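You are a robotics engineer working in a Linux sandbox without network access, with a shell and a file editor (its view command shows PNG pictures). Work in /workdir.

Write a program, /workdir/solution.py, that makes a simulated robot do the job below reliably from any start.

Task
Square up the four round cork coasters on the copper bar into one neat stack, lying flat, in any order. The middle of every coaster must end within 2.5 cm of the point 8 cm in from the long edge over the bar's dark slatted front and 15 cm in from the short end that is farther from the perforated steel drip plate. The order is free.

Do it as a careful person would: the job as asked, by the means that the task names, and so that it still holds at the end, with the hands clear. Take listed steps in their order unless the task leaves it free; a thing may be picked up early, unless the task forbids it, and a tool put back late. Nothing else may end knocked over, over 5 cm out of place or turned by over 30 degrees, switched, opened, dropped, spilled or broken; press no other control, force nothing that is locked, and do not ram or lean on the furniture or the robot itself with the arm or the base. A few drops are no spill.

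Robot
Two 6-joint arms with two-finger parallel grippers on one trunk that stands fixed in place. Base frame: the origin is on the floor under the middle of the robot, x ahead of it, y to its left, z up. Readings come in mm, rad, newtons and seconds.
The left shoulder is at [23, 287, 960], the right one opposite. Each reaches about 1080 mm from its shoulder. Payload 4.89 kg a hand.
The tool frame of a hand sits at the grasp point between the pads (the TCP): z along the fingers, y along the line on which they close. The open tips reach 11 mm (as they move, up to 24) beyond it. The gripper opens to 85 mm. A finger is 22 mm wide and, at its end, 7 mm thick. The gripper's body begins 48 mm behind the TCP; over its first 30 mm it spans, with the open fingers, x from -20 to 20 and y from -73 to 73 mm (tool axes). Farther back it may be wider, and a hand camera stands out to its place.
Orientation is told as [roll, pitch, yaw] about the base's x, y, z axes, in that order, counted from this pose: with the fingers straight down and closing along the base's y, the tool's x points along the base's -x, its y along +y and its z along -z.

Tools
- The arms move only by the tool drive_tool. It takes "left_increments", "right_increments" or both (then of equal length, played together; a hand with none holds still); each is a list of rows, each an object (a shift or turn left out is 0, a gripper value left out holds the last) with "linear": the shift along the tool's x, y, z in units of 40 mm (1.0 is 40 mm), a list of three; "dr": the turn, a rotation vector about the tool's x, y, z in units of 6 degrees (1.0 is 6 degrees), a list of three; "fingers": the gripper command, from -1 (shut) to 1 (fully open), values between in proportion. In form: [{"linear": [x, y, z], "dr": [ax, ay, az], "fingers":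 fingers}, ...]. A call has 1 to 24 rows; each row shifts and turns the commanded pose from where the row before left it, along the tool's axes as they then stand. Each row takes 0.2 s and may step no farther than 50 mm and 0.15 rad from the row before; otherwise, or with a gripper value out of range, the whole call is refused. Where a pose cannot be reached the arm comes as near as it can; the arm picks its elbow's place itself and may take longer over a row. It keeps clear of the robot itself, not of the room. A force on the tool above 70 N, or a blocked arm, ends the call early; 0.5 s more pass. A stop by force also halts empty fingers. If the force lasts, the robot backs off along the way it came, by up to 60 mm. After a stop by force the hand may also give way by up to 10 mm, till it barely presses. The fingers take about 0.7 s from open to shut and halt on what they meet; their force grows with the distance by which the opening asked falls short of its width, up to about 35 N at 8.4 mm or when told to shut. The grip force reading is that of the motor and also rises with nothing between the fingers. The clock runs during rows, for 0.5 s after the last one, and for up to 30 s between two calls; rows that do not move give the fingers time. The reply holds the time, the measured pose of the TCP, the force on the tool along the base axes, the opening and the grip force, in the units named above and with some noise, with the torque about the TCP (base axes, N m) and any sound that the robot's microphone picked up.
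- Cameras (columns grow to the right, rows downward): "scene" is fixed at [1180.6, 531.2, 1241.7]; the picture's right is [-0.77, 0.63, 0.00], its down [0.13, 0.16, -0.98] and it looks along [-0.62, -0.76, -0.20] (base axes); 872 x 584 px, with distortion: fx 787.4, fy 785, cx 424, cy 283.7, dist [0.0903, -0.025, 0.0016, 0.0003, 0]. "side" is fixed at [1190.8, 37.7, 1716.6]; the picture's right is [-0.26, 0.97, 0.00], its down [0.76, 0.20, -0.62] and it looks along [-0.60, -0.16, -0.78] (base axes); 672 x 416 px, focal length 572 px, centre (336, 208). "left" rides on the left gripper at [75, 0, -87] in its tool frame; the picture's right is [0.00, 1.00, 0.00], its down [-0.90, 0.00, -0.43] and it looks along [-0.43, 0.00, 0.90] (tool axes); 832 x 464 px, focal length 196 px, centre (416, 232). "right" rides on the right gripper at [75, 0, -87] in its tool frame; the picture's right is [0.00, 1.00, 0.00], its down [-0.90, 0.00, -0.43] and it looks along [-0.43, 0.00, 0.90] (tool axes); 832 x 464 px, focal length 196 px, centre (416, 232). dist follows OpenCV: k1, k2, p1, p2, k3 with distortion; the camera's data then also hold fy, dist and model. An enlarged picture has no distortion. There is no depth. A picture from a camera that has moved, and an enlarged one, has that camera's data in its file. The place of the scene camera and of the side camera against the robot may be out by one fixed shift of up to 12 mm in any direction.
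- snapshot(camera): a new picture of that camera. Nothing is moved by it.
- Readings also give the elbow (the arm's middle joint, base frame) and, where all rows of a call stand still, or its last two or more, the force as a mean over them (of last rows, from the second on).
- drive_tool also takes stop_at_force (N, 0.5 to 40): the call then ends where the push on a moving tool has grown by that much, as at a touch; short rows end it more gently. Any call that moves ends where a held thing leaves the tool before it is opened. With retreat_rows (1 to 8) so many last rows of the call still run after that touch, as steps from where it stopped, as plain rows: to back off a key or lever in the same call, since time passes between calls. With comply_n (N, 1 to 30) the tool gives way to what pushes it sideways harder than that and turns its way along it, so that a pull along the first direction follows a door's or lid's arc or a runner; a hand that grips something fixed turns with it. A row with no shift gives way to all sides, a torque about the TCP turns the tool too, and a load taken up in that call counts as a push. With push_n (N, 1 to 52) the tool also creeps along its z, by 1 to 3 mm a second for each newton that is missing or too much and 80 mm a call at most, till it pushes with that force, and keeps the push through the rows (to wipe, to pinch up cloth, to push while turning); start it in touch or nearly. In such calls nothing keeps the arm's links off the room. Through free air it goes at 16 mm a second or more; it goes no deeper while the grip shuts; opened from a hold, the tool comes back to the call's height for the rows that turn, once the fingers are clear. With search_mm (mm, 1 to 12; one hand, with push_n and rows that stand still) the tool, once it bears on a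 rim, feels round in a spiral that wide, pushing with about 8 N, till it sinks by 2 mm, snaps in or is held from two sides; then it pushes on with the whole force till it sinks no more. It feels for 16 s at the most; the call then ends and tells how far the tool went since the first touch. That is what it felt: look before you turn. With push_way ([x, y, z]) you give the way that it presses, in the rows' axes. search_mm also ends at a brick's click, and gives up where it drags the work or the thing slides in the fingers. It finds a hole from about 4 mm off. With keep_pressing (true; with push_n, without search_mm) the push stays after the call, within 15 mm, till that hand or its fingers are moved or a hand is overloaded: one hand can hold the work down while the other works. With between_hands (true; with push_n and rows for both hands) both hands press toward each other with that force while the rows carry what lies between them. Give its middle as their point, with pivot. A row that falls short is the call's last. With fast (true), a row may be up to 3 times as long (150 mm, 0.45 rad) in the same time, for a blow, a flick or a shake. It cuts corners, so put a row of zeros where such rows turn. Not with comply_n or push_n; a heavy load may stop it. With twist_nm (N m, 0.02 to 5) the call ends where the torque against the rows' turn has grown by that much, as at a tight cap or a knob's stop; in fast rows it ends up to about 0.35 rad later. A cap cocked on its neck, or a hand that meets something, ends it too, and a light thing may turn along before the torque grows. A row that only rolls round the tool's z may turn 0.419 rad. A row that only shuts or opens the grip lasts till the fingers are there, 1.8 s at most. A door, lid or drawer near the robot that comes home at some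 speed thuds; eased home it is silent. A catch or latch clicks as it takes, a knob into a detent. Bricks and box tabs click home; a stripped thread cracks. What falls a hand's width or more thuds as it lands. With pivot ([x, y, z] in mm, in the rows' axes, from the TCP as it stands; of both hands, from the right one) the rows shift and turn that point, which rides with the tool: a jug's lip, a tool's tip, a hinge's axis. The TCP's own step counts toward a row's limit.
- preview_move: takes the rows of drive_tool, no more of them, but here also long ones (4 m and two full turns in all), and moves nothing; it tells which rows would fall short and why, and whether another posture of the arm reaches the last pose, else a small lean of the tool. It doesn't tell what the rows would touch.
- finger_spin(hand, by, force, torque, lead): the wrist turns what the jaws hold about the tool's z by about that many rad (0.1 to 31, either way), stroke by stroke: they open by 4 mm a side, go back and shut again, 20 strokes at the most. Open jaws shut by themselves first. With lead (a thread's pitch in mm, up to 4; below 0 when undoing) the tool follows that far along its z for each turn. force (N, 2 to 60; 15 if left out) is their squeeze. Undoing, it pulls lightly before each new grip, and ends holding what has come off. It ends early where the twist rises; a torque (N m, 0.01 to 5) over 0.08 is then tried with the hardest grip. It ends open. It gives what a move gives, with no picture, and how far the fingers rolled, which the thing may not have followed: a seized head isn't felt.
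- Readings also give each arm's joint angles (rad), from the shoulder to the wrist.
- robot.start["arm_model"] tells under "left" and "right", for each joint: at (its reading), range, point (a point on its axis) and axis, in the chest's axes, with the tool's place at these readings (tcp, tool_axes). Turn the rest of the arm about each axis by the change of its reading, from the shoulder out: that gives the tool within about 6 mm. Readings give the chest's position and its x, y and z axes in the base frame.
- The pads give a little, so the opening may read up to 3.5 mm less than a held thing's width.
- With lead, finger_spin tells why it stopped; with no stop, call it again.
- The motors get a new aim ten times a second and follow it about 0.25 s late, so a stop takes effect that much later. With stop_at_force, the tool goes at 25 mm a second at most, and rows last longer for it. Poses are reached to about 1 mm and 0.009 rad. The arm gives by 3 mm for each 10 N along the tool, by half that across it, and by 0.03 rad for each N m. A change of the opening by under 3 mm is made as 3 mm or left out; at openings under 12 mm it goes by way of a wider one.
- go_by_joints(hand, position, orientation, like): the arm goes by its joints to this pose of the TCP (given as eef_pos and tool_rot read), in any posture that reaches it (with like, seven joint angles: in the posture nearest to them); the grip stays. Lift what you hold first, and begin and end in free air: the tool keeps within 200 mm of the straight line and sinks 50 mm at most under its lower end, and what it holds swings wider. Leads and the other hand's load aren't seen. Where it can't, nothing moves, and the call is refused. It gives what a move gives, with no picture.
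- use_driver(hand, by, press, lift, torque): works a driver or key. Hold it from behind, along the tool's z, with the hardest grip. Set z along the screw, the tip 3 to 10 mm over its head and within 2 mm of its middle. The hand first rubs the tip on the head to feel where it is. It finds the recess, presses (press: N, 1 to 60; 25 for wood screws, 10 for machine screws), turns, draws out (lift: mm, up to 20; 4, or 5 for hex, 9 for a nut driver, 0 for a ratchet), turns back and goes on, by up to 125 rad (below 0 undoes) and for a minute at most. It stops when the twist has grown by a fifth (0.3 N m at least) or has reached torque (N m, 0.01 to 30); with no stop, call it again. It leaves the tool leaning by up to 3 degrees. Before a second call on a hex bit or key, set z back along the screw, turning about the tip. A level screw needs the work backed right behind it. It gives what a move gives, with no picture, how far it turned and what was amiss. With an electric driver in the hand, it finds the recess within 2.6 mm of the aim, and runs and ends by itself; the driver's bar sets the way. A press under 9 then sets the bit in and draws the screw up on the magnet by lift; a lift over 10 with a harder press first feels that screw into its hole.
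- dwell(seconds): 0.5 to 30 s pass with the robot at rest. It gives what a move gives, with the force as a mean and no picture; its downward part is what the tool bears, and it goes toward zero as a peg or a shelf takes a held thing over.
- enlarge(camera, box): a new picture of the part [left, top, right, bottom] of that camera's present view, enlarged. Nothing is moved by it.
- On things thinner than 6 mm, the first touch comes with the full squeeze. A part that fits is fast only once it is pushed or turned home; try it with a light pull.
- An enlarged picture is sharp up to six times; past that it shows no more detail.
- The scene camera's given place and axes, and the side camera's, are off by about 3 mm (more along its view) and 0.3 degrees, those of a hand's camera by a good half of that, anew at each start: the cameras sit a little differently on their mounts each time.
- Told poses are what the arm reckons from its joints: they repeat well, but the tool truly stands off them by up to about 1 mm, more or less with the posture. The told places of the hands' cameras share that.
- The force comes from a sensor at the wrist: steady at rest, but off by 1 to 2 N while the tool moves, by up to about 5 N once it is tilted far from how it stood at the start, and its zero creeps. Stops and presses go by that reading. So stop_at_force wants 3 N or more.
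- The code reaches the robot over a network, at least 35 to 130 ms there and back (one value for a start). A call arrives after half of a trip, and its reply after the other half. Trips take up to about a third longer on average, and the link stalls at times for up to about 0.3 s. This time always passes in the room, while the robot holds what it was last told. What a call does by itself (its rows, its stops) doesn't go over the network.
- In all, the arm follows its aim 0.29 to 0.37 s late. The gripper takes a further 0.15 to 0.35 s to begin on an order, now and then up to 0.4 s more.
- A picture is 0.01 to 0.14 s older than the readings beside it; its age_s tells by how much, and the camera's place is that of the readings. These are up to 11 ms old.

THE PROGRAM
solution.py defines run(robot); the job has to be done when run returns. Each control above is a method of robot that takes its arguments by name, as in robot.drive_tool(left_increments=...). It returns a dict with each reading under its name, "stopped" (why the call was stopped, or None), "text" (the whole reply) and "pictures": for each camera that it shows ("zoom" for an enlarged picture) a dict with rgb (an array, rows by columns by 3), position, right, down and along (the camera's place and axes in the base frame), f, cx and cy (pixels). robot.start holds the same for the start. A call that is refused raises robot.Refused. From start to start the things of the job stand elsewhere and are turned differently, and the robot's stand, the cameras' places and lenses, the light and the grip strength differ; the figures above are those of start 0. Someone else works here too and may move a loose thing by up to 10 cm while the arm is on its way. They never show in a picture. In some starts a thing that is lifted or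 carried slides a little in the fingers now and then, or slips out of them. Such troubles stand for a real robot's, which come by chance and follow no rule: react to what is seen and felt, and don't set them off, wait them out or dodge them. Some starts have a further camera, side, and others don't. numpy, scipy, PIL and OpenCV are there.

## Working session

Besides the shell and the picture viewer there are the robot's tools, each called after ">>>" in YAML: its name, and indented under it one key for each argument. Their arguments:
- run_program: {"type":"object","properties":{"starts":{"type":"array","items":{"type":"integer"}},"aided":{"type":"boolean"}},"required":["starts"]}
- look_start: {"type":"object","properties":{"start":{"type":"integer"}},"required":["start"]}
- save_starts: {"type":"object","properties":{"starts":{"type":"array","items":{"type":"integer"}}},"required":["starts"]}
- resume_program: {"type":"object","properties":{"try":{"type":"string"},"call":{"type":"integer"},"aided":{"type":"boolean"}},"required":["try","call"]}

Start 0 reads:
t: 0.0
left_eef_pos: [541.1, 147.4, 1141.9]
left_tool_rot: [0.0, 0.0, 0.0]
left_ft_force: [0.0, 0.0, 0.0]
left_torque: [0.0, 0.0, 0.0]
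left_grip_width: 85.3
left_gripper_force: 0.0
left_joint angles: [0.271, 0.105, 0.0, 1.464, 1.569, 1.571, 0.271]
left_elbow: [101.2, 400.9, 1383.0]
right_eef_pos: [561.9, -278.3, 1138.5]
right_tool_rot: [0.0, 0.0, 0.0]
right_ft_force: [0.0, 0.0, 0.0]
right_torque: [0.0, 0.0, 0.0]
right_grip_width: 85.3
right_gripper_force: 0.1
right_joint angles: [0.016, 0.028, 0.0, 1.553, 1.581, 1.571, 0.016]
right_elbow: [72.1, -413.0, 1385.1]
chest position: [-0.1, -0.1, 960.0]
chest axes: [[1.0, -0.0002, 0.0], [0.0002, 1.0, 0.0], [0.0, 0.0, 1.0]]
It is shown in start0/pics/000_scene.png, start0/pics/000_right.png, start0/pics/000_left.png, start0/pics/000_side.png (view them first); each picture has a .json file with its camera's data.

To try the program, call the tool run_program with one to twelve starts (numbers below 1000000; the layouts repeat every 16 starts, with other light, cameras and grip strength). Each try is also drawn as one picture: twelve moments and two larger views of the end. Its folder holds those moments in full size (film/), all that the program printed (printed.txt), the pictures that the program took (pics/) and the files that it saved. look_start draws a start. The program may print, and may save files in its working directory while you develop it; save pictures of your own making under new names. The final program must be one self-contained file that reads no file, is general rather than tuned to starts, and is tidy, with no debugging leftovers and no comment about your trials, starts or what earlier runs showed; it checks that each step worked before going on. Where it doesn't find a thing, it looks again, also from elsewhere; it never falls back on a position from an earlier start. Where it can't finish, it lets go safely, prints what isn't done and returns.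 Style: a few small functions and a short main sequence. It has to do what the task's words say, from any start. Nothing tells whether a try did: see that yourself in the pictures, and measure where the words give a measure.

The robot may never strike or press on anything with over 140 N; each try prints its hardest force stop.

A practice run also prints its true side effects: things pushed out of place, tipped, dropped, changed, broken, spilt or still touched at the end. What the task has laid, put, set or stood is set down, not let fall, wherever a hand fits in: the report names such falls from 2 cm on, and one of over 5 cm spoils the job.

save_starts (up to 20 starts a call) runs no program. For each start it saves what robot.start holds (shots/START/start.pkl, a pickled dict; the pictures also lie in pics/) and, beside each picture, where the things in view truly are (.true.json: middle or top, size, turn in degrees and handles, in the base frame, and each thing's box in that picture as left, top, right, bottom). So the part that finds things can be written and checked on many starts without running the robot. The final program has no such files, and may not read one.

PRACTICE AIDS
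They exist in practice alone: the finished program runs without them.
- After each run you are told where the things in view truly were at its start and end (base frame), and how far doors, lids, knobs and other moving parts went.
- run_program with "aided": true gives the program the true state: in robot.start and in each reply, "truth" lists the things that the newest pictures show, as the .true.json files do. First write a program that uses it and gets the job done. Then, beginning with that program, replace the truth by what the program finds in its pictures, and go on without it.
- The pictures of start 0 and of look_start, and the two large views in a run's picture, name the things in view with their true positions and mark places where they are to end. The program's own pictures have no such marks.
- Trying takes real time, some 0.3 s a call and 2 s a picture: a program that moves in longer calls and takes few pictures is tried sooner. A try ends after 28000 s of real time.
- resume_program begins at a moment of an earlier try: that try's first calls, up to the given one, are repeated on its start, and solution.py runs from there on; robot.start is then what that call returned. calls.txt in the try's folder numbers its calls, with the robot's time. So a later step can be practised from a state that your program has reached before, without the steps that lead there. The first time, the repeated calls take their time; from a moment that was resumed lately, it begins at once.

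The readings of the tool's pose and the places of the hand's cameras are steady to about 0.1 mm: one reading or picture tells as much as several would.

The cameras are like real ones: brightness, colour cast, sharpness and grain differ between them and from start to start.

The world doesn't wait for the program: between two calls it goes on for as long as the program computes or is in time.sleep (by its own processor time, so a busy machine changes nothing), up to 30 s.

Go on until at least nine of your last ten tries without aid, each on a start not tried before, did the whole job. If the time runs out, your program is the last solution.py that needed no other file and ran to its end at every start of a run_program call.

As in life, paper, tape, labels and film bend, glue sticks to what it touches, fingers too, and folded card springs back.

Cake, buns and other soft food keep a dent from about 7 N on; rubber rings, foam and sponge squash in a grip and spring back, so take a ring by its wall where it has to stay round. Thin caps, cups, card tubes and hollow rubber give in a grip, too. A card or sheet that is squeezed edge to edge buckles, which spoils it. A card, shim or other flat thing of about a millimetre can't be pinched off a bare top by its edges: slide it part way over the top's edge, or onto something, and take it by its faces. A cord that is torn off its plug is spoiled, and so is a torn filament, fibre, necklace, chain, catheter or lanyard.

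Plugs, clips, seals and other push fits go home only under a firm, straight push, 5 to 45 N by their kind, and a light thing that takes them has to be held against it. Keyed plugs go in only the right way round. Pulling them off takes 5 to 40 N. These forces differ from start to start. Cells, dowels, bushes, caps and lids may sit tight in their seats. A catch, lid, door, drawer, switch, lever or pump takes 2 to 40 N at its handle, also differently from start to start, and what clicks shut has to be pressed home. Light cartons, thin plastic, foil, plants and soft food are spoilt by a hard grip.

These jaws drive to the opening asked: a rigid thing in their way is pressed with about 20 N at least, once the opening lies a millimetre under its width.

```bash
cd /workdir; ls -laR . | head -50; cat start0/pics/*.json; nproc; python3 -V; python3 -c "import cv2, scipy, numpy; print(cv2.__version__, scipy.__version__, numpy.__version__)"
```

```text
.:
total 16
drwxr-xr-x  4 agent agent 4096 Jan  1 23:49 .
drwxr-xr-x 22 root  root  4096 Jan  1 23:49 ..
drwxr-xr-x  2 agent agent 4096 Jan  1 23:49 pics
drwxr-xr-x  3 agent agent 4096 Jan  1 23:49 start0

./pics:
total 8
drwxr-xr-x 2 agent agent 4096 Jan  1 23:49 .
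drwxr-xr-x 4 agent agent 4096 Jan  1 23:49 ..

./start0:
total 12
drwxr-xr-x 3 agent agent 4096 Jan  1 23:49 .
drwxr-xr-x 4 agent agent 4096 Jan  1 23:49 ..
drwxr-xr-x 2 agent agent 4096 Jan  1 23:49 pics

./start0/pics:
total 1984
drwxr-xr-x 2 agent agent   4096 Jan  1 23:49 .
drwxr-xr-x 3 agent agent   4096 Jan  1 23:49 ..
-rw-r--r-- 1 agent agent    191 Jan  1  1970 000_left.json
-rw-r--r-- 1 agent agent 525135 Jan  1  1970 000_left.png
-rw-r--r-- 1 agent agent    194 Jan  1  1970 000_right.json
-rw-r--r-- 1 agent agent 511167 Jan  1  1970 000_right.png
-rw-r--r-- 1 agent agent    274 Jan  1  1970 000_scene.json
-rw-r--r-- 1 agent agent 575480 Jan  1  1970 000_scene.png
-rw-r--r-- 1 agent agent    194 Jan  1  1970 000_side.json
-rw-r--r-- 1 agent agent 387947 Jan  1  1970 000_side.png
{"position": [465.9, 147.7, 1228.5], "right": [0.0, 1.0, -0.0004], "down": [0.9025, 0.0002, 0.4309], "along": [0.4309, -0.0004, -0.9025], "f": 196.2, "cx": 416.0, "cy": 232.0, "age_s": 0.051}{"position": [487.1, -277.8, 1226.3], "right": [0.0004, 1.0, -0.0001], "down": [0.903, -0.0004, 0.4298], "along": [0.4298, -0.0003, -0.903], "f": 196.2, "cx": 416.0, "cy": 232.0, "age_s": 0.049}{"position": [1180.6, 531.2, 1241.7], "right": [-0.7727, 0.6347, 0.0], "down": [0.1283, 0.1562, -0.9794], "along": [-0.6216, -0.7568, -0.2021], "f": 787.4, "cx": 424.0, "cy": 283.7, "fy": 785.0, "dist": [0.0903, -0.025, 0.0016, 0.0003, 0], "model": "radial", "age_s": 0.046}{"position": [1190.8, 37.7, 1716.6], "right": [-0.2565, 0.9665, 0.0], "down": [0.7585, 0.2013, -0.6197], "along": [-0.599, -0.159, -0.7848], "f": 571.5, "cx": 336.0, "cy": 208.0, "age_s": 0.042}2
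Python 3.13.15
4.12.0 1.16.1 2.3.5
```

View /workdir/start0/pics/000_scene.png

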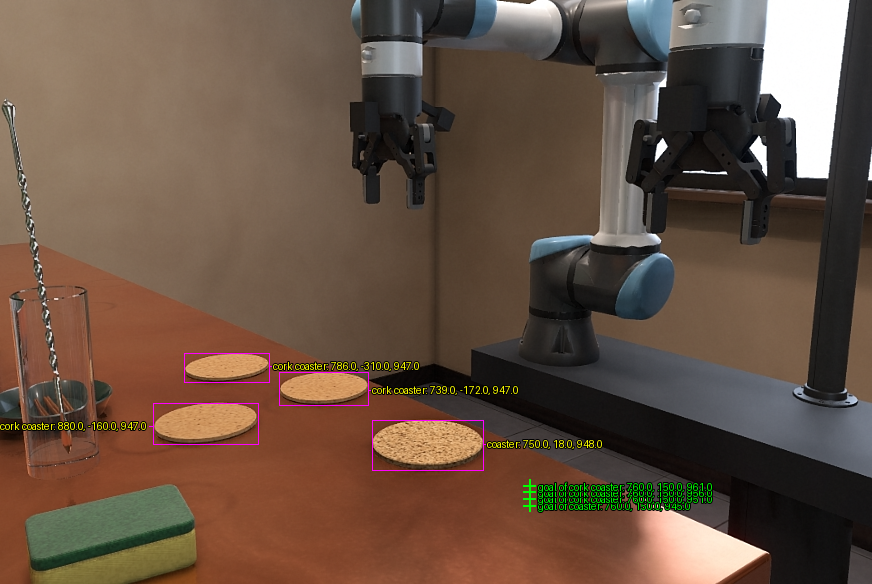

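View /workdir/start0/pics/000_right.png

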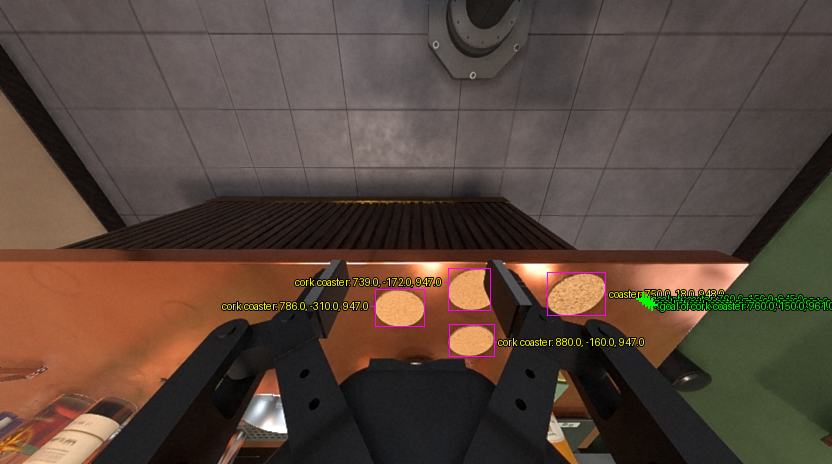

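View /workdir/start0/pics/000_left.png

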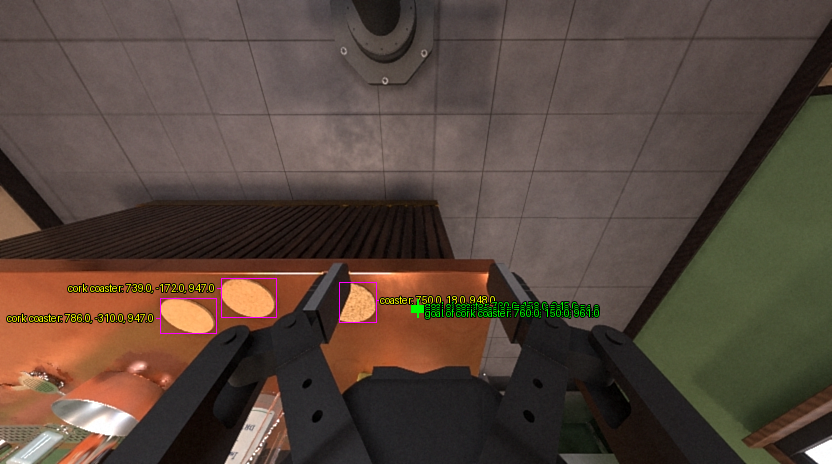

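View /workdir/start0/pics/000_side.png

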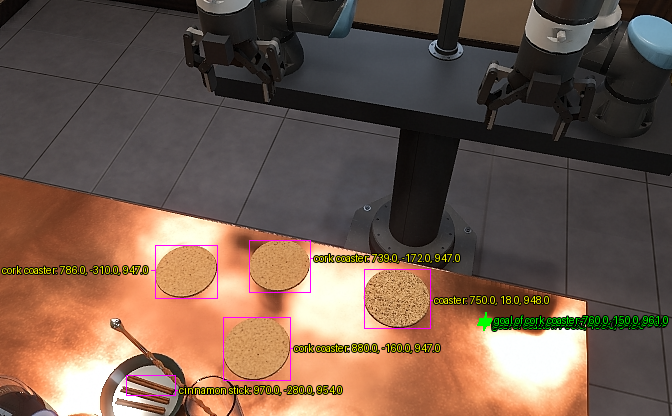

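>>> save_starts:
  starts: [0,1,2,3,4,5,6,7,8,9,10,11,12,13,14,15]

```text
shots/0: start.pkl, pics/000_scene.true.json, pics/000_right.true.json, pics/000_left.true.json, pics/000_side.true.json
shots/1: start.pkl, pics/000_scene.true.json, pics/000_right.true.json, pics/000_left.true.json, pics/000_side.true.json
shots/2: start.pkl, pics/000_scene.true.json, pics/000_right.true.json, pics/000_left.true.json, pics/000_side.true.json
shots/3: start.pkl, pics/000_scene.true.json, pics/000_right.true.json, pics/000_left.true.json, pics/000_side.true.json
shots/4: start.pkl, pics/000_scene.true.json, pics/000_right.true.json, pics/000_left.true.json, pics/000_side.true.json
shots/5: start.pkl, pics/000_scene.true.json, pics/000_right.true.json, pics/000_left.true.json, pics/000_side.true.json
shots/6: start.pkl, pics/000_scene.true.json, pics/000_right.true.json, pics/000_left.true.json, pics/000_side.true.json
shots/7: start.pkl, pics/000_scene.true.json, pics/000_right.true.json, pics/000_left.true.json, pics/000_side.true.json
shots/8: start.pkl, pics/000_scene.true.json, pics/000_right.true.json, pics/000_left.true.json, pics/000_side.true.json
shots/9: start.pkl, pics/000_scene.true.json, pics/000_right.true.json, pics/000_left.true.json, pics/000_side.true.json
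shots/10: start.pkl, pics/000_scene.true.json, pics/000_right.true.json, pics/000_left.true.json, pics/000_side.true.json
shots/11: start.pkl, pics/000_scene.true.json, pics/000_right.true.json, pics/000_left.true.json, pics/000_side.true.json
shots/12: start.pkl, pics/000_scene.true.json, pics/000_right.true.json, pics/000_left.true.json, pics/000_side.true.json
shots/13: start.pkl, pics/000_scene.true.json, pics/000_right.true.json, pics/000_left.true.json, pics/000_side.true.json
shots/14: start.pkl, pics/000_scene.true.json, pics/000_right.true.json, pics/000_left.true.json, pics/000_side.true.json
shots/15: start.pkl, pics/000_scene.true.json, pics/000_right.true.json, pics/000_left.true.json, pics/000_side.true.json
```

```bash
cd /workdir; ls shots/0/pics shots/1/pics; for f in shots/0/pics/*.true.json; do echo $f; cat $f; echo; done; python3 -c "
import pickle
d=pickle.load(open('shots/0/start.pkl','rb'))
for k,v in d.items():
    if k=='pictures':
        for c,p in v.items(): print(c,{a:(b if a!='rgb' else b.shape) for a,b in p.items()})
    else: print(k,':',v)
"
```

```text
shots/0/pics:
000_left.json
000_left.png
000_left.true.json
000_right.json
000_right.png
000_right.true.json
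000_scene.json
000_scene.png
000_scene.true.json
000_side.json
000_side.png
000_side.true.json

shots/1/pics:
000_left.json
000_left.png
000_left.true.json
000_right.json
000_right.png
000_right.true.json
000_scene.json
000_scene.png
000_scene.true.json
000_side.json
000_side.png
000_side.true.json
shots/0/pics/000_left.true.json
{"time_s": 0.0, "things": [{"name": "coaster", "centre": [750.0, 18.0, 948.0], "size": [100.0, 100.0, 6.0], "yaw": 65.0, "tilt": 0, "foot_top_z": [945.0, 951.0], "box": [339, 282, 376, 322]}, {"name": "copper bar top", "top": [1010.0, -625.0, 945.0], "size": [1800.0, 540.0], "yaw": -90.0}, {"name": "cork coaster", "centre": [739.0, -172.0, 947.0], "size": [96.0, 96.0, 5.0], "yaw": 3.0, "tilt": 0, "foot_top_z": [945.0, 950.0], "box": [221, 278, 276, 317]}, {"name": "cork coaster", "centre": [786.0, -310.0, 947.0], "size": [96.0, 96.0, 5.0], "yaw": -65.0, "tilt": 0, "foot_top_z": [945.0, 950.0], "box": [160, 298, 216, 333]}, {"name": "cork coaster", "centre": [880.0, -160.0, 947.0], "size": [96.0, 96.0, 5.0], "yaw": -90.0, "tilt": 0, "foot_top_z": [945.0, 950.0]}, {"name": "cinnamon stick", "centre": [970.0, -280.0, 954.0], "size": [68.0, 9.0, 9.0], "yaw": -93.0, "tilt": 0, "foot_top_z": [950.0, 959.0]}]}
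shots/0/pics/000_right.true.json
{"time_s": 0.0, "things": [{"name": "coaster", "centre": [750.0, 18.0, 948.0], "size": [100.0, 100.0, 6.0], "yaw": 65.0, "tilt": 0, "foot_top_z": [945.0, 951.0], "box": [547, 272, 605, 315]}, {"name": "copper bar top", "top": [1010.0, -625.0, 945.0], "size": [1800.0, 540.0], "yaw": -90.0}, {"name": "cork coaster", "centre": [739.0, -172.0, 947.0], "size": [96.0, 96.0, 5.0], "yaw": 3.0, "tilt": 0, "foot_top_z": [945.0, 950.0], "box": [448, 268, 490, 310]}, {"name": "cork coaster", "centre": [786.0, -310.0, 947.0], "size": [96.0, 96.0, 5.0], "yaw": -65.0, "tilt": 0, "foot_top_z": [945.0, 950.0], "box": [375, 289, 424, 326]}, {"name": "cork coaster", "centre": [880.0, -160.0, 947.0], "size": [96.0, 96.0, 5.0], "yaw": -90.0, "tilt": 0, "foot_top_z": [945.0, 950.0], "box": [449, 324, 494, 356]}, {"name": "cinnamon stick", "centre": [970.0, -280.0, 954.0], "size": [68.0, 9.0, 9.0], "yaw": -93.0, "tilt": 0, "foot_top_z": [950.0, 959.0]}]}
shots/0/pics/000_scene.true.json
{"time_s": 0.0, "things": [{"name": "coaster", "centre": [750.0, 18.0, 948.0], "size": [100.0, 100.0, 6.0], "yaw": 65.0, "tilt": 0, "foot_top_z": [945.0, 951.0], "box": [372, 420, 483, 470]}, {"name": "copper bar top", "top": [1010.0, -625.0, 945.0], "size": [1800.0, 540.0], "yaw": -90.0}, {"name": "cork coaster", "centre": [739.0, -172.0, 947.0], "size": [96.0, 96.0, 5.0], "yaw": 3.0, "tilt": 0, "foot_top_z": [945.0, 950.0], "box": [279, 372, 368, 405]}, {"name": "cork coaster", "centre": [786.0, -310.0, 947.0], "size": [96.0, 96.0, 5.0], "yaw": -65.0, "tilt": 0, "foot_top_z": [945.0, 950.0], "box": [184, 353, 269, 382]}, {"name": "cork coaster", "centre": [880.0, -160.0, 947.0], "size": [96.0, 96.0, 5.0], "yaw": -90.0, "tilt": 0, "foot_top_z": [945.0, 950.0], "box": [153, 403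, 258, 444]}, {"name": "cinnamon stick", "centre": [970.0, -280.0, 954.0], "size": [68.0, 9.0, 9.0], "yaw": -93.0, "tilt": 0, "foot_top_z": [950.0, 959.0]}]}
shots/0/pics/000_side.true.json
{"time_s": 0.0, "things": [{"name": "coaster", "centre": [750.0, 18.0, 948.0], "size": [100.0, 100.0, 6.0], "yaw": 65.0, "tilt": 0, "foot_top_z": [945.0, 951.0], "box": [364, 269, 430, 328]}, {"name": "copper bar top", "top": [1010.0, -625.0, 945.0], "size": [1800.0, 540.0], "yaw": -90.0}, {"name": "cork coaster", "centre": [739.0, -172.0, 947.0], "size": [96.0, 96.0, 5.0], "yaw": 3.0, "tilt": 0, "foot_top_z": [945.0, 950.0], "box": [249, 240, 310, 292]}, {"name": "cork coaster", "centre": [786.0, -310.0, 947.0], "size": [96.0, 96.0, 5.0], "yaw": -65.0, "tilt": 0, "foot_top_z": [945.0, 950.0], "box": [155, 245, 217, 298]}, {"name": "cork coaster", "centre": [880.0, -160.0, 947.0], "size": [96.0, 96.0, 5.0], "yaw": -90.0, "tilt": 0, "foot_top_z": [945.0, 950.0], "box": [223, 317, 290, 380]}, {"name": "cinnamon stick", "centre": [970.0, -280.0, 954.0], "size": [68.0, 9.0, 9.0], "yaw": -93.0, "tilt": 0, "foot_top_z": [950.0, 959.0], "box": [126, 375, 175, 395]}]}
stopped : None
text : t: 0.0
left_eef_pos: [541.1, 147.4, 1141.9]
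left_tool_rot: [0.0, 0.0, 0.0]
left_ft_force: [0.0, 0.0, 0.0]
left_torque: [0.0, 0.0, 0.0]
left_grip_width: 85.3
left_gripper_force: 0.0
left_joint angles: [0.271, 0.105, 0.0, 1.464, 1.569, 1.571, 0.271]
left_elbow: [101.2, 400.9, 1383.0]
right_eef_pos: [561.9, -278.3, 1138.5]
right_tool_rot: [0.0, 0.0, 0.0]
right_ft_force: [0.0, 0.0, 0.0]
right_torque: [0.0, 0.0, 0.0]
right_grip_width: 85.3
right_gripper_force: 0.1
right_joint angles: [0.016, 0.028, 0.0, 1.553, 1.581, 1.571, 0.016]
right_elbow: [72.1, -413.0, 1385.1]
chest position: [-0.1, -0.1, 960.0]
chest axes: [[1.0, -0.0002, 0.0], [0.0002, 1.0, 0.0], [0.0, 0.0, 1.0]]
t : 0.0
left_eef_pos : [541.1, 147.4, 1141.9]
left_tool_rot : [0.0, 0.0, 0.0]
left_ft_force : [0.0, 0.0, 0.0]
left_torque : [0.0, 0.0, 0.0]
left_grip_width : 85.3
left_gripper_force : 0.0
left_joint angles : [0.271, 0.105, 0.0, 1.464, 1.569, 1.571, 0.271]
left_elbow : [101.2, 400.9, 1383.0]
right_eef_pos : [561.9, -278.3, 1138.5]
right_tool_rot : [0.0, 0.0, 0.0]
right_ft_force : [0.0, 0.0, 0.0]
right_torque : [0.0, 0.0, 0.0]
right_grip_width : 85.3
right_gripper_force : 0.1
right_joint angles : [0.016, 0.028, 0.0, 1.553, 1.581, 1.571, 0.016]
right_elbow : [72.1, -413.0, 1385.1]
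chest position : [-0.1, -0.1, 960.0]
chest axes : [[1.0, -0.0002, 0.0], [0.0002, 1.0, 0.0], [0.0, 0.0, 1.0]]
scene {'position': array([1180.6,  531.2, 1241.7]), 'right': array([-0.7727,  0.6347,  0.    ]), 'down': array([ 0.1283,  0.1562, -0.9794]), 'along': array([-0.6216, -0.7568, -0.2021]), 'f': 787.4, 'cx': 424.0, 'cy': 283.7, 'fy': 785.0, 'dist': array([ 0.0903, -0.025 ,  0.0016,  0.0003,  0.    ]), 'model': 'radial', 'age_s': 0.046, 'rgb': (584, 872, 3)}
right {'position': array([ 487.1, -277.8, 1226.3]), 'right': array([ 4.e-04,  1.e+00, -1.e-04]), 'down': array([ 9.030e-01, -4.000e-04,  4.298e-01]), 'along': array([ 4.298e-01, -3.000e-04, -9.030e-01]), 'f': 196.2, 'cx': 416.0, 'cy': 232.0, 'age_s': 0.049, 'rgb': (464, 832, 3)}
left {'position': array([ 465.9,  147.7, 1228.5]), 'right': array([ 0.e+00,  1.e+00, -4.e-04]), 'down': array([9.025e-01, 2.000e-04, 4.309e-01]), 'along': array([ 4.309e-01, -4.000e-04, -9.025e-01]), 'f': 196.2, 'cx': 416.0, 'cy': 232.0, 'age_s': 0.051, 'rgb': (464, 832, 3)}
side {'position': array([1190.8,   37.7, 1716.6]), 'right': array([-0.2565,  0.9665,  0.    ]), 'down': array([ 0.7585,  0.2013, -0.6197]), 'along': array([-0.599 , -0.159 , -0.7848]), 'f': 571.5, 'cx': 336.0, 'cy': 208.0, 'age_s': 0.042, 'rgb': (416, 672, 3)}
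arm_model : {'left': {'at': [0.27053, 0.1042, 0.0, 1.46398, 1.56905, 1.57062, 0.27035], 'range': [[-2.96706, 2.96706], [-1.65806, 1.95477], [0.0, 0.0], [0.03491, 2.86234], [-1.15192, 4.76475], [-2.96706, 2.96706], [-3.05433, 3.05433]], 'point': [[60.0, 420.0, 0.0], [23.1, 287.0, 0.0], [23.1, 287.0, 0.0], [100.7, 401.4, 422.7], [478.5, 296.7, 423.7], [444.6, 174.3, 423.7], [541.0, 147.6, 323.8]], 'axis': [[0.0, 0.0, -1.0], [0.2672, 0.9636, 0.0], [0.0, 0.0, 0.0], [0.2672, 0.9636, 0.0], [-0.2672, -0.9636, 0.0], [0.9636, -0.2672, 0.0008], [-0.0007, 0.0003, 1.0]], 'slides': [False, False, False, False, False, False, False], 'tcp': [541.1, 147.5, 181.7], 'tool_axes': [[-1.0, 0.0001, -0.0007], [0.0001, 1.0, -0.0003], [0.0007, -0.0003, -1.0]]}, 'right': {'at': [0.01553, 0.0288, 0.0, 1.55264, 1.58127, 1.5708, 0.01588], 'range': [[-2.96706, 2.96706], [-1.65806, 1.95477], [0.0, 0.0], [0.03491, 2.86234], [-1.15192, 4.76475], [-2.96706, 2.96706], [-3.05433, 3.05433]], 'point': [[60.0, -420.0, 0.0], [57.9, -282.0, 0.0], [57.9, -282.0, 0.0], [72.1, -412.8, 424.8], [464.1, -406.7, 420.7], [462.1, -279.7, 420.7], [562.0, -278.1, 320.6]], 'axis': [[0.0, 0.0, 1.0], [-0.0156, 0.9999, 0.0], [0.0, 0.0, 0.0], [-0.0156, 0.9999, 0.0], [0.0156, -0.9999, 0.0], [-0.9999, -0.0156, 0.0002], [-0.0002, 0.0, -1.0]], 'slides': [False, False, False, False, False, False, False], 'tcp': [562.0, -278.1, 178.6], 'tool_axes': [[-1.0, 0.0002, 0.0002], [0.0002, 1.0, 0.0], [-0.0002, 0.0, -1.0]]}}
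```

```bash
cd /workdir; cat > /tmp/a.py <<'E'
import pickle,json,glob,numpy as np
for s in range(16):
    d=pickle.load(open(f'shots/{s}/start.pkl','rb'))
    print('==',s,'L',d['left_eef_pos'],d['left_tool_rot'],'R',d['right_eef_pos'],d['right_tool_rot'],'chest',d['chest position'], list(d['pictures']))
    for c in ['scene','side']:
        if c in d['pictures']:
            p=d['pictures'][c]; print('   ',c,p['position'],p['along'],p['f'],p['rgb'].shape)
    p=d['pictures']['left'];print('   hand',p['f'],p['rgb'].shape,p['position']-np.array(d['left_eef_pos']),p['along'],p.get('dist'))
    t=json.load(open(f'shots/{s}/pics/000_scene.true.json'))
    for th in t['things']:
        print('     ',th['name'],th.get('centre',th.get('top')),th['size'],th['yaw'],th.get('tilt'))
E
python3 /tmp/a.py
python3 - <<'E'
from PIL import Image
for cam in ['scene','side','left','right']:
  for h in range(2):
    W,H=(640,400)
    im=Image.new('RGB',(W*3,H*3))
    for i in range(8):
        s=h*8+i
        try: a=Image.open(f'/workdir/shots/{s}/pics/000_{cam}.png')
        except: continue
        a.thumbnail((W,H)); im.paste(a,((i%3)*W,(i//3)*H))
    im.save(f'/tmp/m_{cam}{h}.png')
E
```

```text
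== 0 L [541.1, 147.4, 1141.9] [0.0, 0.0, 0.0] R [561.9, -278.3, 1138.5] [0.0, 0.0, 0.0] chest [-0.1, -0.1, 960.0] ['scene', 'right', 'left', 'side']
    scene [1180.6  531.2 1241.7] [-0.6216 -0.7568 -0.2021] 787.4 (584, 872, 3)
    side [1190.8   37.7 1716.6] [-0.599  -0.159  -0.7848] 571.5 (416, 672, 3)
   hand 196.2 (464, 832, 3) [-75.2   0.3  86.6] [ 4.309e-01 -4.000e-04 -9.025e-01] None
      coaster [750.0, 18.0, 948.0] [100.0, 100.0, 6.0] 65.0 0
      copper bar top [1010.0, -625.0, 945.0] [1800.0, 540.0] -90.0 None
      cork coaster [739.0, -172.0, 947.0] [96.0, 96.0, 5.0] 3.0 0
      cork coaster [786.0, -310.0, 947.0] [96.0, 96.0, 5.0] -65.0 0
      cork coaster [880.0, -160.0, 947.0] [96.0, 96.0, 5.0] -90.0 0
      cinnamon stick [970.0, -280.0, 954.0] [68.0, 9.0, 9.0] -93.0 0
== 1 L [448.0, 156.2, 1226.3] [0.001, 0.0, 0.002] R [525.0, -196.6, 1206.2] [0.0, 0.0, 0.0] chest [-0.3, 0.0, 959.8] ['scene', 'right', 'left', 'side']
    scene [1025.  -764.7 1237.5] [-0.3859  0.8845 -0.2623] 787.4 (584, 872, 3)
    side [ 786.6  543.4 1628.7] [-0.1566 -0.7012 -0.6955] 520.2 (416, 672, 3)
   hand 196.2 (464, 832, 3) [-74.7   0.1  86.8] [ 4.292e-01  2.000e-04 -9.032e-01] None
      coaster [820.0, 20.0, 948.0] [100.0, 100.0, 6.0] -90.0 0
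      cork coaster [814.0, -102.0, 947.0] [96.0, 96.0, 5.0] -93.0 0
      cork coaster [834.0, -262.0, 947.0] [96.0, 96.0, 5.0] 179.0 0
      cork coaster [932.0, -69.0, 947.0] [96.0, 96.0, 5.0] -179.0 0
== 2 L [537.1, 160.5, 1164.5] [0.0, 0.0, 0.0] R [526.3, -192.1, 1198.2] [0.0, 0.0, 0.0] chest [0.0, 0.0, 960.0] ['scene', 'right', 'left', 'side']
    scene [1128.2  657.7 1233.8] [-0.5801 -0.7912 -0.1935] 787.4 (584, 872, 3)
    side [1237.7 -209.2 1729. ] [-0.5995  0.2026 -0.7743] 507.6 (416, 672, 3)
   hand 196.2 (464, 832, 3) [-75.2   0.1  86.7] [ 4.303e-01 -9.000e-04 -9.028e-01] None
      coaster [799.0, 71.0, 948.0] [100.0, 100.0, 6.0] -122.0 0
      copper bar top [1010.0, -525.0, 945.0] [1800.0, 540.0] -90.0 None
      cork coaster [770.0, -60.0, 947.0] [96.0, 96.0, 5.0] -90.0 0
      cork coaster [802.0, -306.0, 947.0] [96.0, 96.0, 5.0] 54.0 0
      cork coaster [880.0, -60.0, 947.0] [96.0, 96.0, 5.0] -90.0 0
== 3 L [519.3, 211.3, 1170.0] [0.0, 0.0, 0.0] R [482.7, -285.1, 1235.5] [0.0, 0.0, 0.0] chest [-0.0, 0.1, 959.9] ['scene', 'right', 'left', 'side']
    scene [ 692.5 -818.5 1345.2] [-0.0065  0.9249 -0.3801] 772.0 (584, 872, 3)
    side [1401.1  369.1 1932.6] [-0.6107 -0.3572 -0.7067] 571.5 (416, 672, 3)
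   hand 196.2 (464, 832, 3) [-75.3   0.4  86.9] [ 4.303e-01 -3.000e-04 -9.027e-01] None
      coaster [845.0, 71.0, 948.0] [100.0, 100.0, 6.0] -171.0 0
      copper bar top [1060.0, -575.0, 945.0] [1800.0, 540.0] -90.0 None
      cork coaster [820.0, -110.0, 947.0] [96.0, 96.0, 5.0] -90.0 0
      cork coaster [815.0, -265.0, 947.0] [96.0, 96.0, 5.0] -51.0 0
      cork coaster [930.0, -110.0, 947.0] [96.0, 96.0, 5.0] -90.0 0
== 4 L [528.2, 187.8, 1190.1] [0.0, 0.0, 0.0] R [499.6, -254.7, 1210.5] [0.0, 0.0, 0.0] chest [0.2, 0.0, 960.0] ['scene', 'right', 'left', 'side']
    scene [1191.4 -629.3 1336.4] [-0.6425  0.6575 -0.3936] 744.5 (584, 872, 3)
    side [1146.8  478.8 1495.1] [-0.5843 -0.6241 -0.5187] 571.5 (416, 672, 3)
   hand 196.2 (464, 832, 3) [-75.2   0.2  86.6] [ 4.319e-01 -1.000e-04 -9.020e-01] None
      coaster [786.0, 47.0, 948.0] [100.0, 100.0, 6.0] 83.0 0
      copper bar top [1010.0, -575.0, 945.0] [1800.0, 540.0] -90.0 None
      cork coaster [770.0, -110.0, 947.0] [96.0, 96.0, 5.0] -90.0 0
      cork coaster [798.0, -250.0, 947.0] [96.0, 96.0, 5.0] -42.0 0
      cork coaster [880.0, -110.0, 947.0] [96.0, 96.0, 5.0] -90.0 0
== 5 L [444.3, 168.0, 1214.1] [0.0, -0.002, 0.002] R [456.7, -127.9, 1205.9] [0.0, -0.002, 0.0] chest [-0.2, 0.1, 960.1] ['scene', 'right', 'left', 'side']
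    scene [ 902.6  670.5 1376.4] [-0.3323 -0.8415 -0.426 ] 786.2 (584, 872, 3)
    side [1401.9  542.6 1741.4] [-0.6594 -0.4579 -0.5963] 571.5 (416, 672, 3)
   hand 196.2 (464, 832, 3) [-75.4  -0.3  86.4] [ 4.309e-01  5.000e-04 -9.024e-01] None
      coaster [790.0, 171.0, 948.0] [100.0, 100.0, 6.0] -177.0 0
      copper bar top [1010.0, -525.0, 945.0] [1800.0, 540.0] -90.0 None
      cork coaster [744.0, -14.0, 947.0] [96.0, 96.0, 5.0] 174.0 0
      cork coaster [770.0, -190.0, 947.0] [96.0, 96.0, 5.0] -90.0 0
      cork coaster [880.0, -60.0, 947.0] [96.0, 96.0, 5.0] -90.0 0
== 6 L [534.4, 169.7, 1177.2] [0.0, -0.002, 0.0] R [522.0, -205.1, 1205.1] [0.0, 0.0, 0.0] chest [-0.1, -0.1, 960.2] ['scene', 'right', 'left', 'side']
    scene [ 782.2  685.9 1367.7] [-0.0705 -0.9233 -0.3776] 787.4 (584, 872, 3)
    side [1255.2  328.6 1595.9] [-0.6319 -0.44   -0.638 ] 571.5 (416, 672, 3)
   hand 196.2 (464, 832, 3) [-75.3   0.4  86.4] [ 4.304e-01  6.000e-04 -9.026e-01] None
      coaster [870.0, 20.0, 948.0] [100.0, 100.0, 6.0] -90.0 0
      cork coaster [863.0, -113.0, 947.0] [96.0, 96.0, 5.0] 170.0 0
      cork coaster [888.0, -267.0, 947.0] [96.0, 96.0, 5.0] -6.0 0
      cork coaster [995.0, -81.0, 947.0] [96.0, 96.0, 5.0] -177.0 0
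== 7 L [442.2, 169.4, 1212.9] [0.0, 0.0, -0.002] R [520.7, -296.5, 1163.0] [-0.002, 0.002, -0.002] chest [0.1, 0.1, 960.0] ['scene', 'right', 'left', 'side']
    scene [1088.   598.3 1414.8] [-0.4928 -0.7581 -0.4271] 787.4 (584, 872, 3)
    side [1094.8 -619.1 1611.3] [-0.4473  0.5784 -0.6822] 422.7 (416, 672, 3)
   hand 196.2 (464, 832, 3) [-75.1   0.4  86.9] [ 4.320e-01  7.000e-04 -9.019e-01] None
      coaster [837.0, 54.0, 948.0] [100.0, 100.0, 6.0] 94.0 0
      cork coaster [820.0, -110.0, 947.0] [96.0, 96.0, 5.0] -90.0 0
      cork coaster [829.0, -320.0, 947.0] [96.0, 96.0, 5.0] 158.0 0
      cork coaster [956.0, -92.0, 947.0] [96.0, 96.0, 5.0] -5.0 0
== 8 L [520.7, 206.9, 1136.8] [0.002, 0.002, -0.002] R [520.0, -209.8, 1187.0] [0.0, 0.0, 0.0] chest [0.1, 0.1, 960.1] ['scene', 'right', 'left', 'side']
    scene [1266.3  484.7 1346.6] [-0.6902 -0.6339 -0.3489] 787.4 (584, 872, 3)
    side [1232.8 -551.2 1488.2] [-0.5956  0.5584 -0.5774] 483.6 (416, 672, 3)
   hand 196.2 (464, 832, 3) [-75.    0.2  86.7] [ 4.294e-01 -6.000e-04 -9.031e-01] None
      coaster [822.0, 95.0, 948.0] [100.0, 100.0, 6.0] 112.0 0
      copper bar top [1060.0, -575.0, 945.0] [1800.0, 540.0] -90.0 None
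      cork coaster [791.0, -114.0, 947.0] [96.0, 96.0, 5.0] 140.0 0
      cork coaster [844.0, -282.0, 947.0] [96.0, 96.0, 5.0] 163.0 0
      cork coaster [930.0, -110.0, 947.0] [96.0, 96.0, 5.0] -90.0 0
== 9 L [538.2, 155.8, 1128.1] [0.0, 0.0, 0.0] R [481.9, -286.1, 1236.4] [0.0, 0.0, 0.0] chest [0.2, 0.2, 960.0] ['scene', 'right', 'left', 'side']
    scene [1291.7  443.7 1396.6] [-0.7138 -0.5818 -0.3899] 787.4 (584, 872, 3)
    side [1306.4 -154.3 1652.1] [-0.6709  0.1434 -0.7276] 497.4 (416, 672, 3)
   hand 196.2 (464, 832, 3) [-75.2   0.4  86.5] [ 4.323e-01  9.000e-04 -9.017e-01] None
      coaster [839.0, 68.0, 948.0] [100.0, 100.0, 6.0] 137.0 0
      copper bar top [1060.0, -575.0, 945.0] [1800.0, 540.0] -90.0 None
      cork coaster [793.0, -82.0, 947.0] [96.0, 96.0, 5.0] 116.0 0
      cork coaster [840.0, -255.0, 947.0] [96.0, 96.0, 5.0] -125.0 0
      cork coaster [930.0, -110.0, 947.0] [96.0, 96.0, 5.0] -90.0 0
== 10 L [442.0, 171.6, 1229.8] [0.0, 0.0, -0.002] R [501.7, -249.5, 1159.6] [0.002, 0.0, -0.002] chest [-0.1, 0.0, 960.1] ['scene', 'right', 'left', 'side']
    scene [1143.9 -590.8 1364.5] [-0.6106  0.6621 -0.4344] 699.9 (584, 872, 3)
    side [1213.4  287.4 1599.8] [-0.6683 -0.3452 -0.6589] 571.5 (416, 672, 3)
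   hand 196.2 (464, 832, 3) [-75.1   0.3  86.6] [ 0.4305 -0.0032 -0.9026] None
      coaster [751.0, 117.0, 948.0] [100.0, 100.0, 6.0] -13.0 0
      cork coaster [741.0, -32.0, 947.0] [96.0, 96.0, 5.0] -23.0 0
      cork coaster [800.0, -213.0, 947.0] [96.0, 96.0, 5.0] 72.0 0
      cork coaster [880.0, -60.0, 947.0] [96.0, 96.0, 5.0] -90.0 0
== 11 L [508.4, 235.3, 1143.8] [0.0, 0.002, -0.002] R [501.2, -251.0, 1179.6] [0.0, -0.002, 0.0] chest [0.2, -0.1, 960.0] ['scene', 'right', 'left', 'side']
    scene [1216.2  479.6 1408.4] [-0.6869 -0.6003 -0.4096] 787.4 (584, 872, 3)
    side [1140.3 -517.5 1576.2] [-0.5497  0.5161 -0.6569] 475.0 (416, 672, 3)
   hand 196.2 (464, 832, 3) [-75.   -0.1  86.6] [ 0.4293 -0.0027 -0.9031] None
      coaster [773.0, 54.0, 948.0] [100.0, 100.0, 6.0] -49.0 0
      copper bar top [1010.0, -575.0, 945.0] [1800.0, 540.0] -90.0 None
      cork coaster [770.0, -110.0, 947.0] [96.0, 96.0, 5.0] -90.0 0
      cork coaster [762.0, -270.0, 947.0] [96.0, 96.0, 5.0] 150.0 0
      cork coaster [880.0, -110.0, 947.0] [96.0, 96.0, 5.0] -90.0 0
== 12 L [383.8, 583.2, 1227.0] [0.0, 0.0, 0.002] R [570.1, -301.4, 1172.6] [0.0, 0.002, 0.001] chest [-0.1, 0.1, 959.8] ['scene', 'right', 'left', 'side']
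    scene [ 772.2 -918.3 1387.7] [-0.0281  0.9068 -0.4206] 747.2 (584, 872, 3)
    side [1340.6 -413.3 1735. ] [-0.6476  0.3439 -0.68  ] 422.6 (416, 672, 3)
   hand 196.2 (464, 832, 3) [-74.8   0.3  86.5] [ 0.4303  0.0017 -0.9027] None
      coaster [850.0, -13.0, 948.0] [100.0, 100.0, 6.0] 35.0 0
      copper bar top [1060.0, -625.0, 945.0] [1800.0, 540.0] -90.0 None
      cork coaster [820.0, -160.0, 947.0] [96.0, 96.0, 5.0] -90.0 0
      cork coaster [850.0, -377.0, 947.0] [96.0, 96.0, 5.0] -98.0 0
      cork coaster [930.0, -160.0, 947.0] [96.0, 96.0, 5.0] -90.0 0
== 13 L [517.6, 215.2, 1176.1] [0.0, 0.0, 0.0] R [519.3, -211.5, 1216.4] [0.002, 0.002, -0.002] chest [0.1, 0.0, 960.0] ['scene', 'right', 'left', 'side']
    scene [1089.9 -714.1 1346.4] [-0.4794  0.7746 -0.4126] 710.3 (584, 872, 3)
    side [1395.7   87.4 1535.3] [-0.8087 -0.1715 -0.5626] 571.5 (416, 672, 3)
   hand 196.2 (464, 832, 3) [-75.2   0.1  86.7] [ 4.298e-01 -1.000e-04 -9.030e-01] None
      coaster [817.0, 66.0, 948.0] [100.0, 100.0, 6.0] 151.0 0
      copper bar top [1060.0, -575.0, 945.0] [1800.0, 540.0] -90.0 None
      cork coaster [820.0, -110.0, 947.0] [96.0, 96.0, 5.0] -90.0 0
      cork coaster [865.0, -239.0, 947.0] [96.0, 96.0, 5.0] -147.0 0
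      cork coaster [930.0, -110.0, 947.0] [96.0, 96.0, 5.0] -90.0 0
== 14 L [542.4, 142.4, 1169.2] [-0.002, -0.002, 0.002] R [485.8, -279.9, 1192.2] [0.0, 0.0, 0.0] chest [-0.1, 0.0, 960.1] ['scene', 'right', 'left', 'side']
    scene [1111.1 -653.2 1414.3] [-0.5668  0.6684 -0.4816] 719.8 (584, 872, 3)
    side [1130.4  331.4 1642. ] [-0.5925 -0.4252 -0.6842] 571.5 (416, 672, 3)
   hand 196.2 (464, 832, 3) [-75.2   0.   86.7] [ 4.320e-01 -5.000e-04 -9.019e-01] None
      coaster [769.0, 66.0, 948.0] [100.0, 100.0, 6.0] -44.0 0
      copper bar top [1010.0, -575.0, 945.0] [1800.0, 540.0] -90.0 None
      cork coaster [770.0, -110.0, 947.0] [96.0, 96.0, 5.0] -90.0 0
      cork coaster [758.0, -267.0, 947.0] [96.0, 96.0, 5.0] 20.0 0
      cork coaster [880.0, -110.0, 947.0] [96.0, 96.0, 5.0] -90.0 0
== 15 L [449.4, 153.0, 1233.4] [0.0, 0.0, 0.0] R [490.8, -271.3, 1222.4] [0.002, -0.002, 0.0] chest [0.0, 0.0, 959.9] ['scene', 'right', 'left', 'side']
    scene [1336.8  801.5 1416.8] [-0.5987 -0.7481 -0.2862] 787.4 (584, 872, 3)
    side [1177.4  147.3 1693.9] [-0.6273 -0.2781 -0.7275] 571.5 (416, 672, 3)
   hand 196.2 (464, 832, 3) [-75.2   0.1  86.7] [ 0.4307  0.     -0.9025] None
      coaster [762.0, 0.0, 948.0] [100.0, 100.0, 6.0] -103.0 0
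      copper bar top [1010.0, -625.0, 945.0] [1800.0, 540.0] -90.0 None
      cork coaster [742.0, -168.0, 947.0] [96.0, 96.0, 5.0] -100.0 0
      cork coaster [761.0, -345.0, 947.0] [96.0, 96.0, 5.0] -126.0 0
      cork coaster [867.0, -160.0, 947.0] [96.0, 96.0, 5.0] -95.0 0
```

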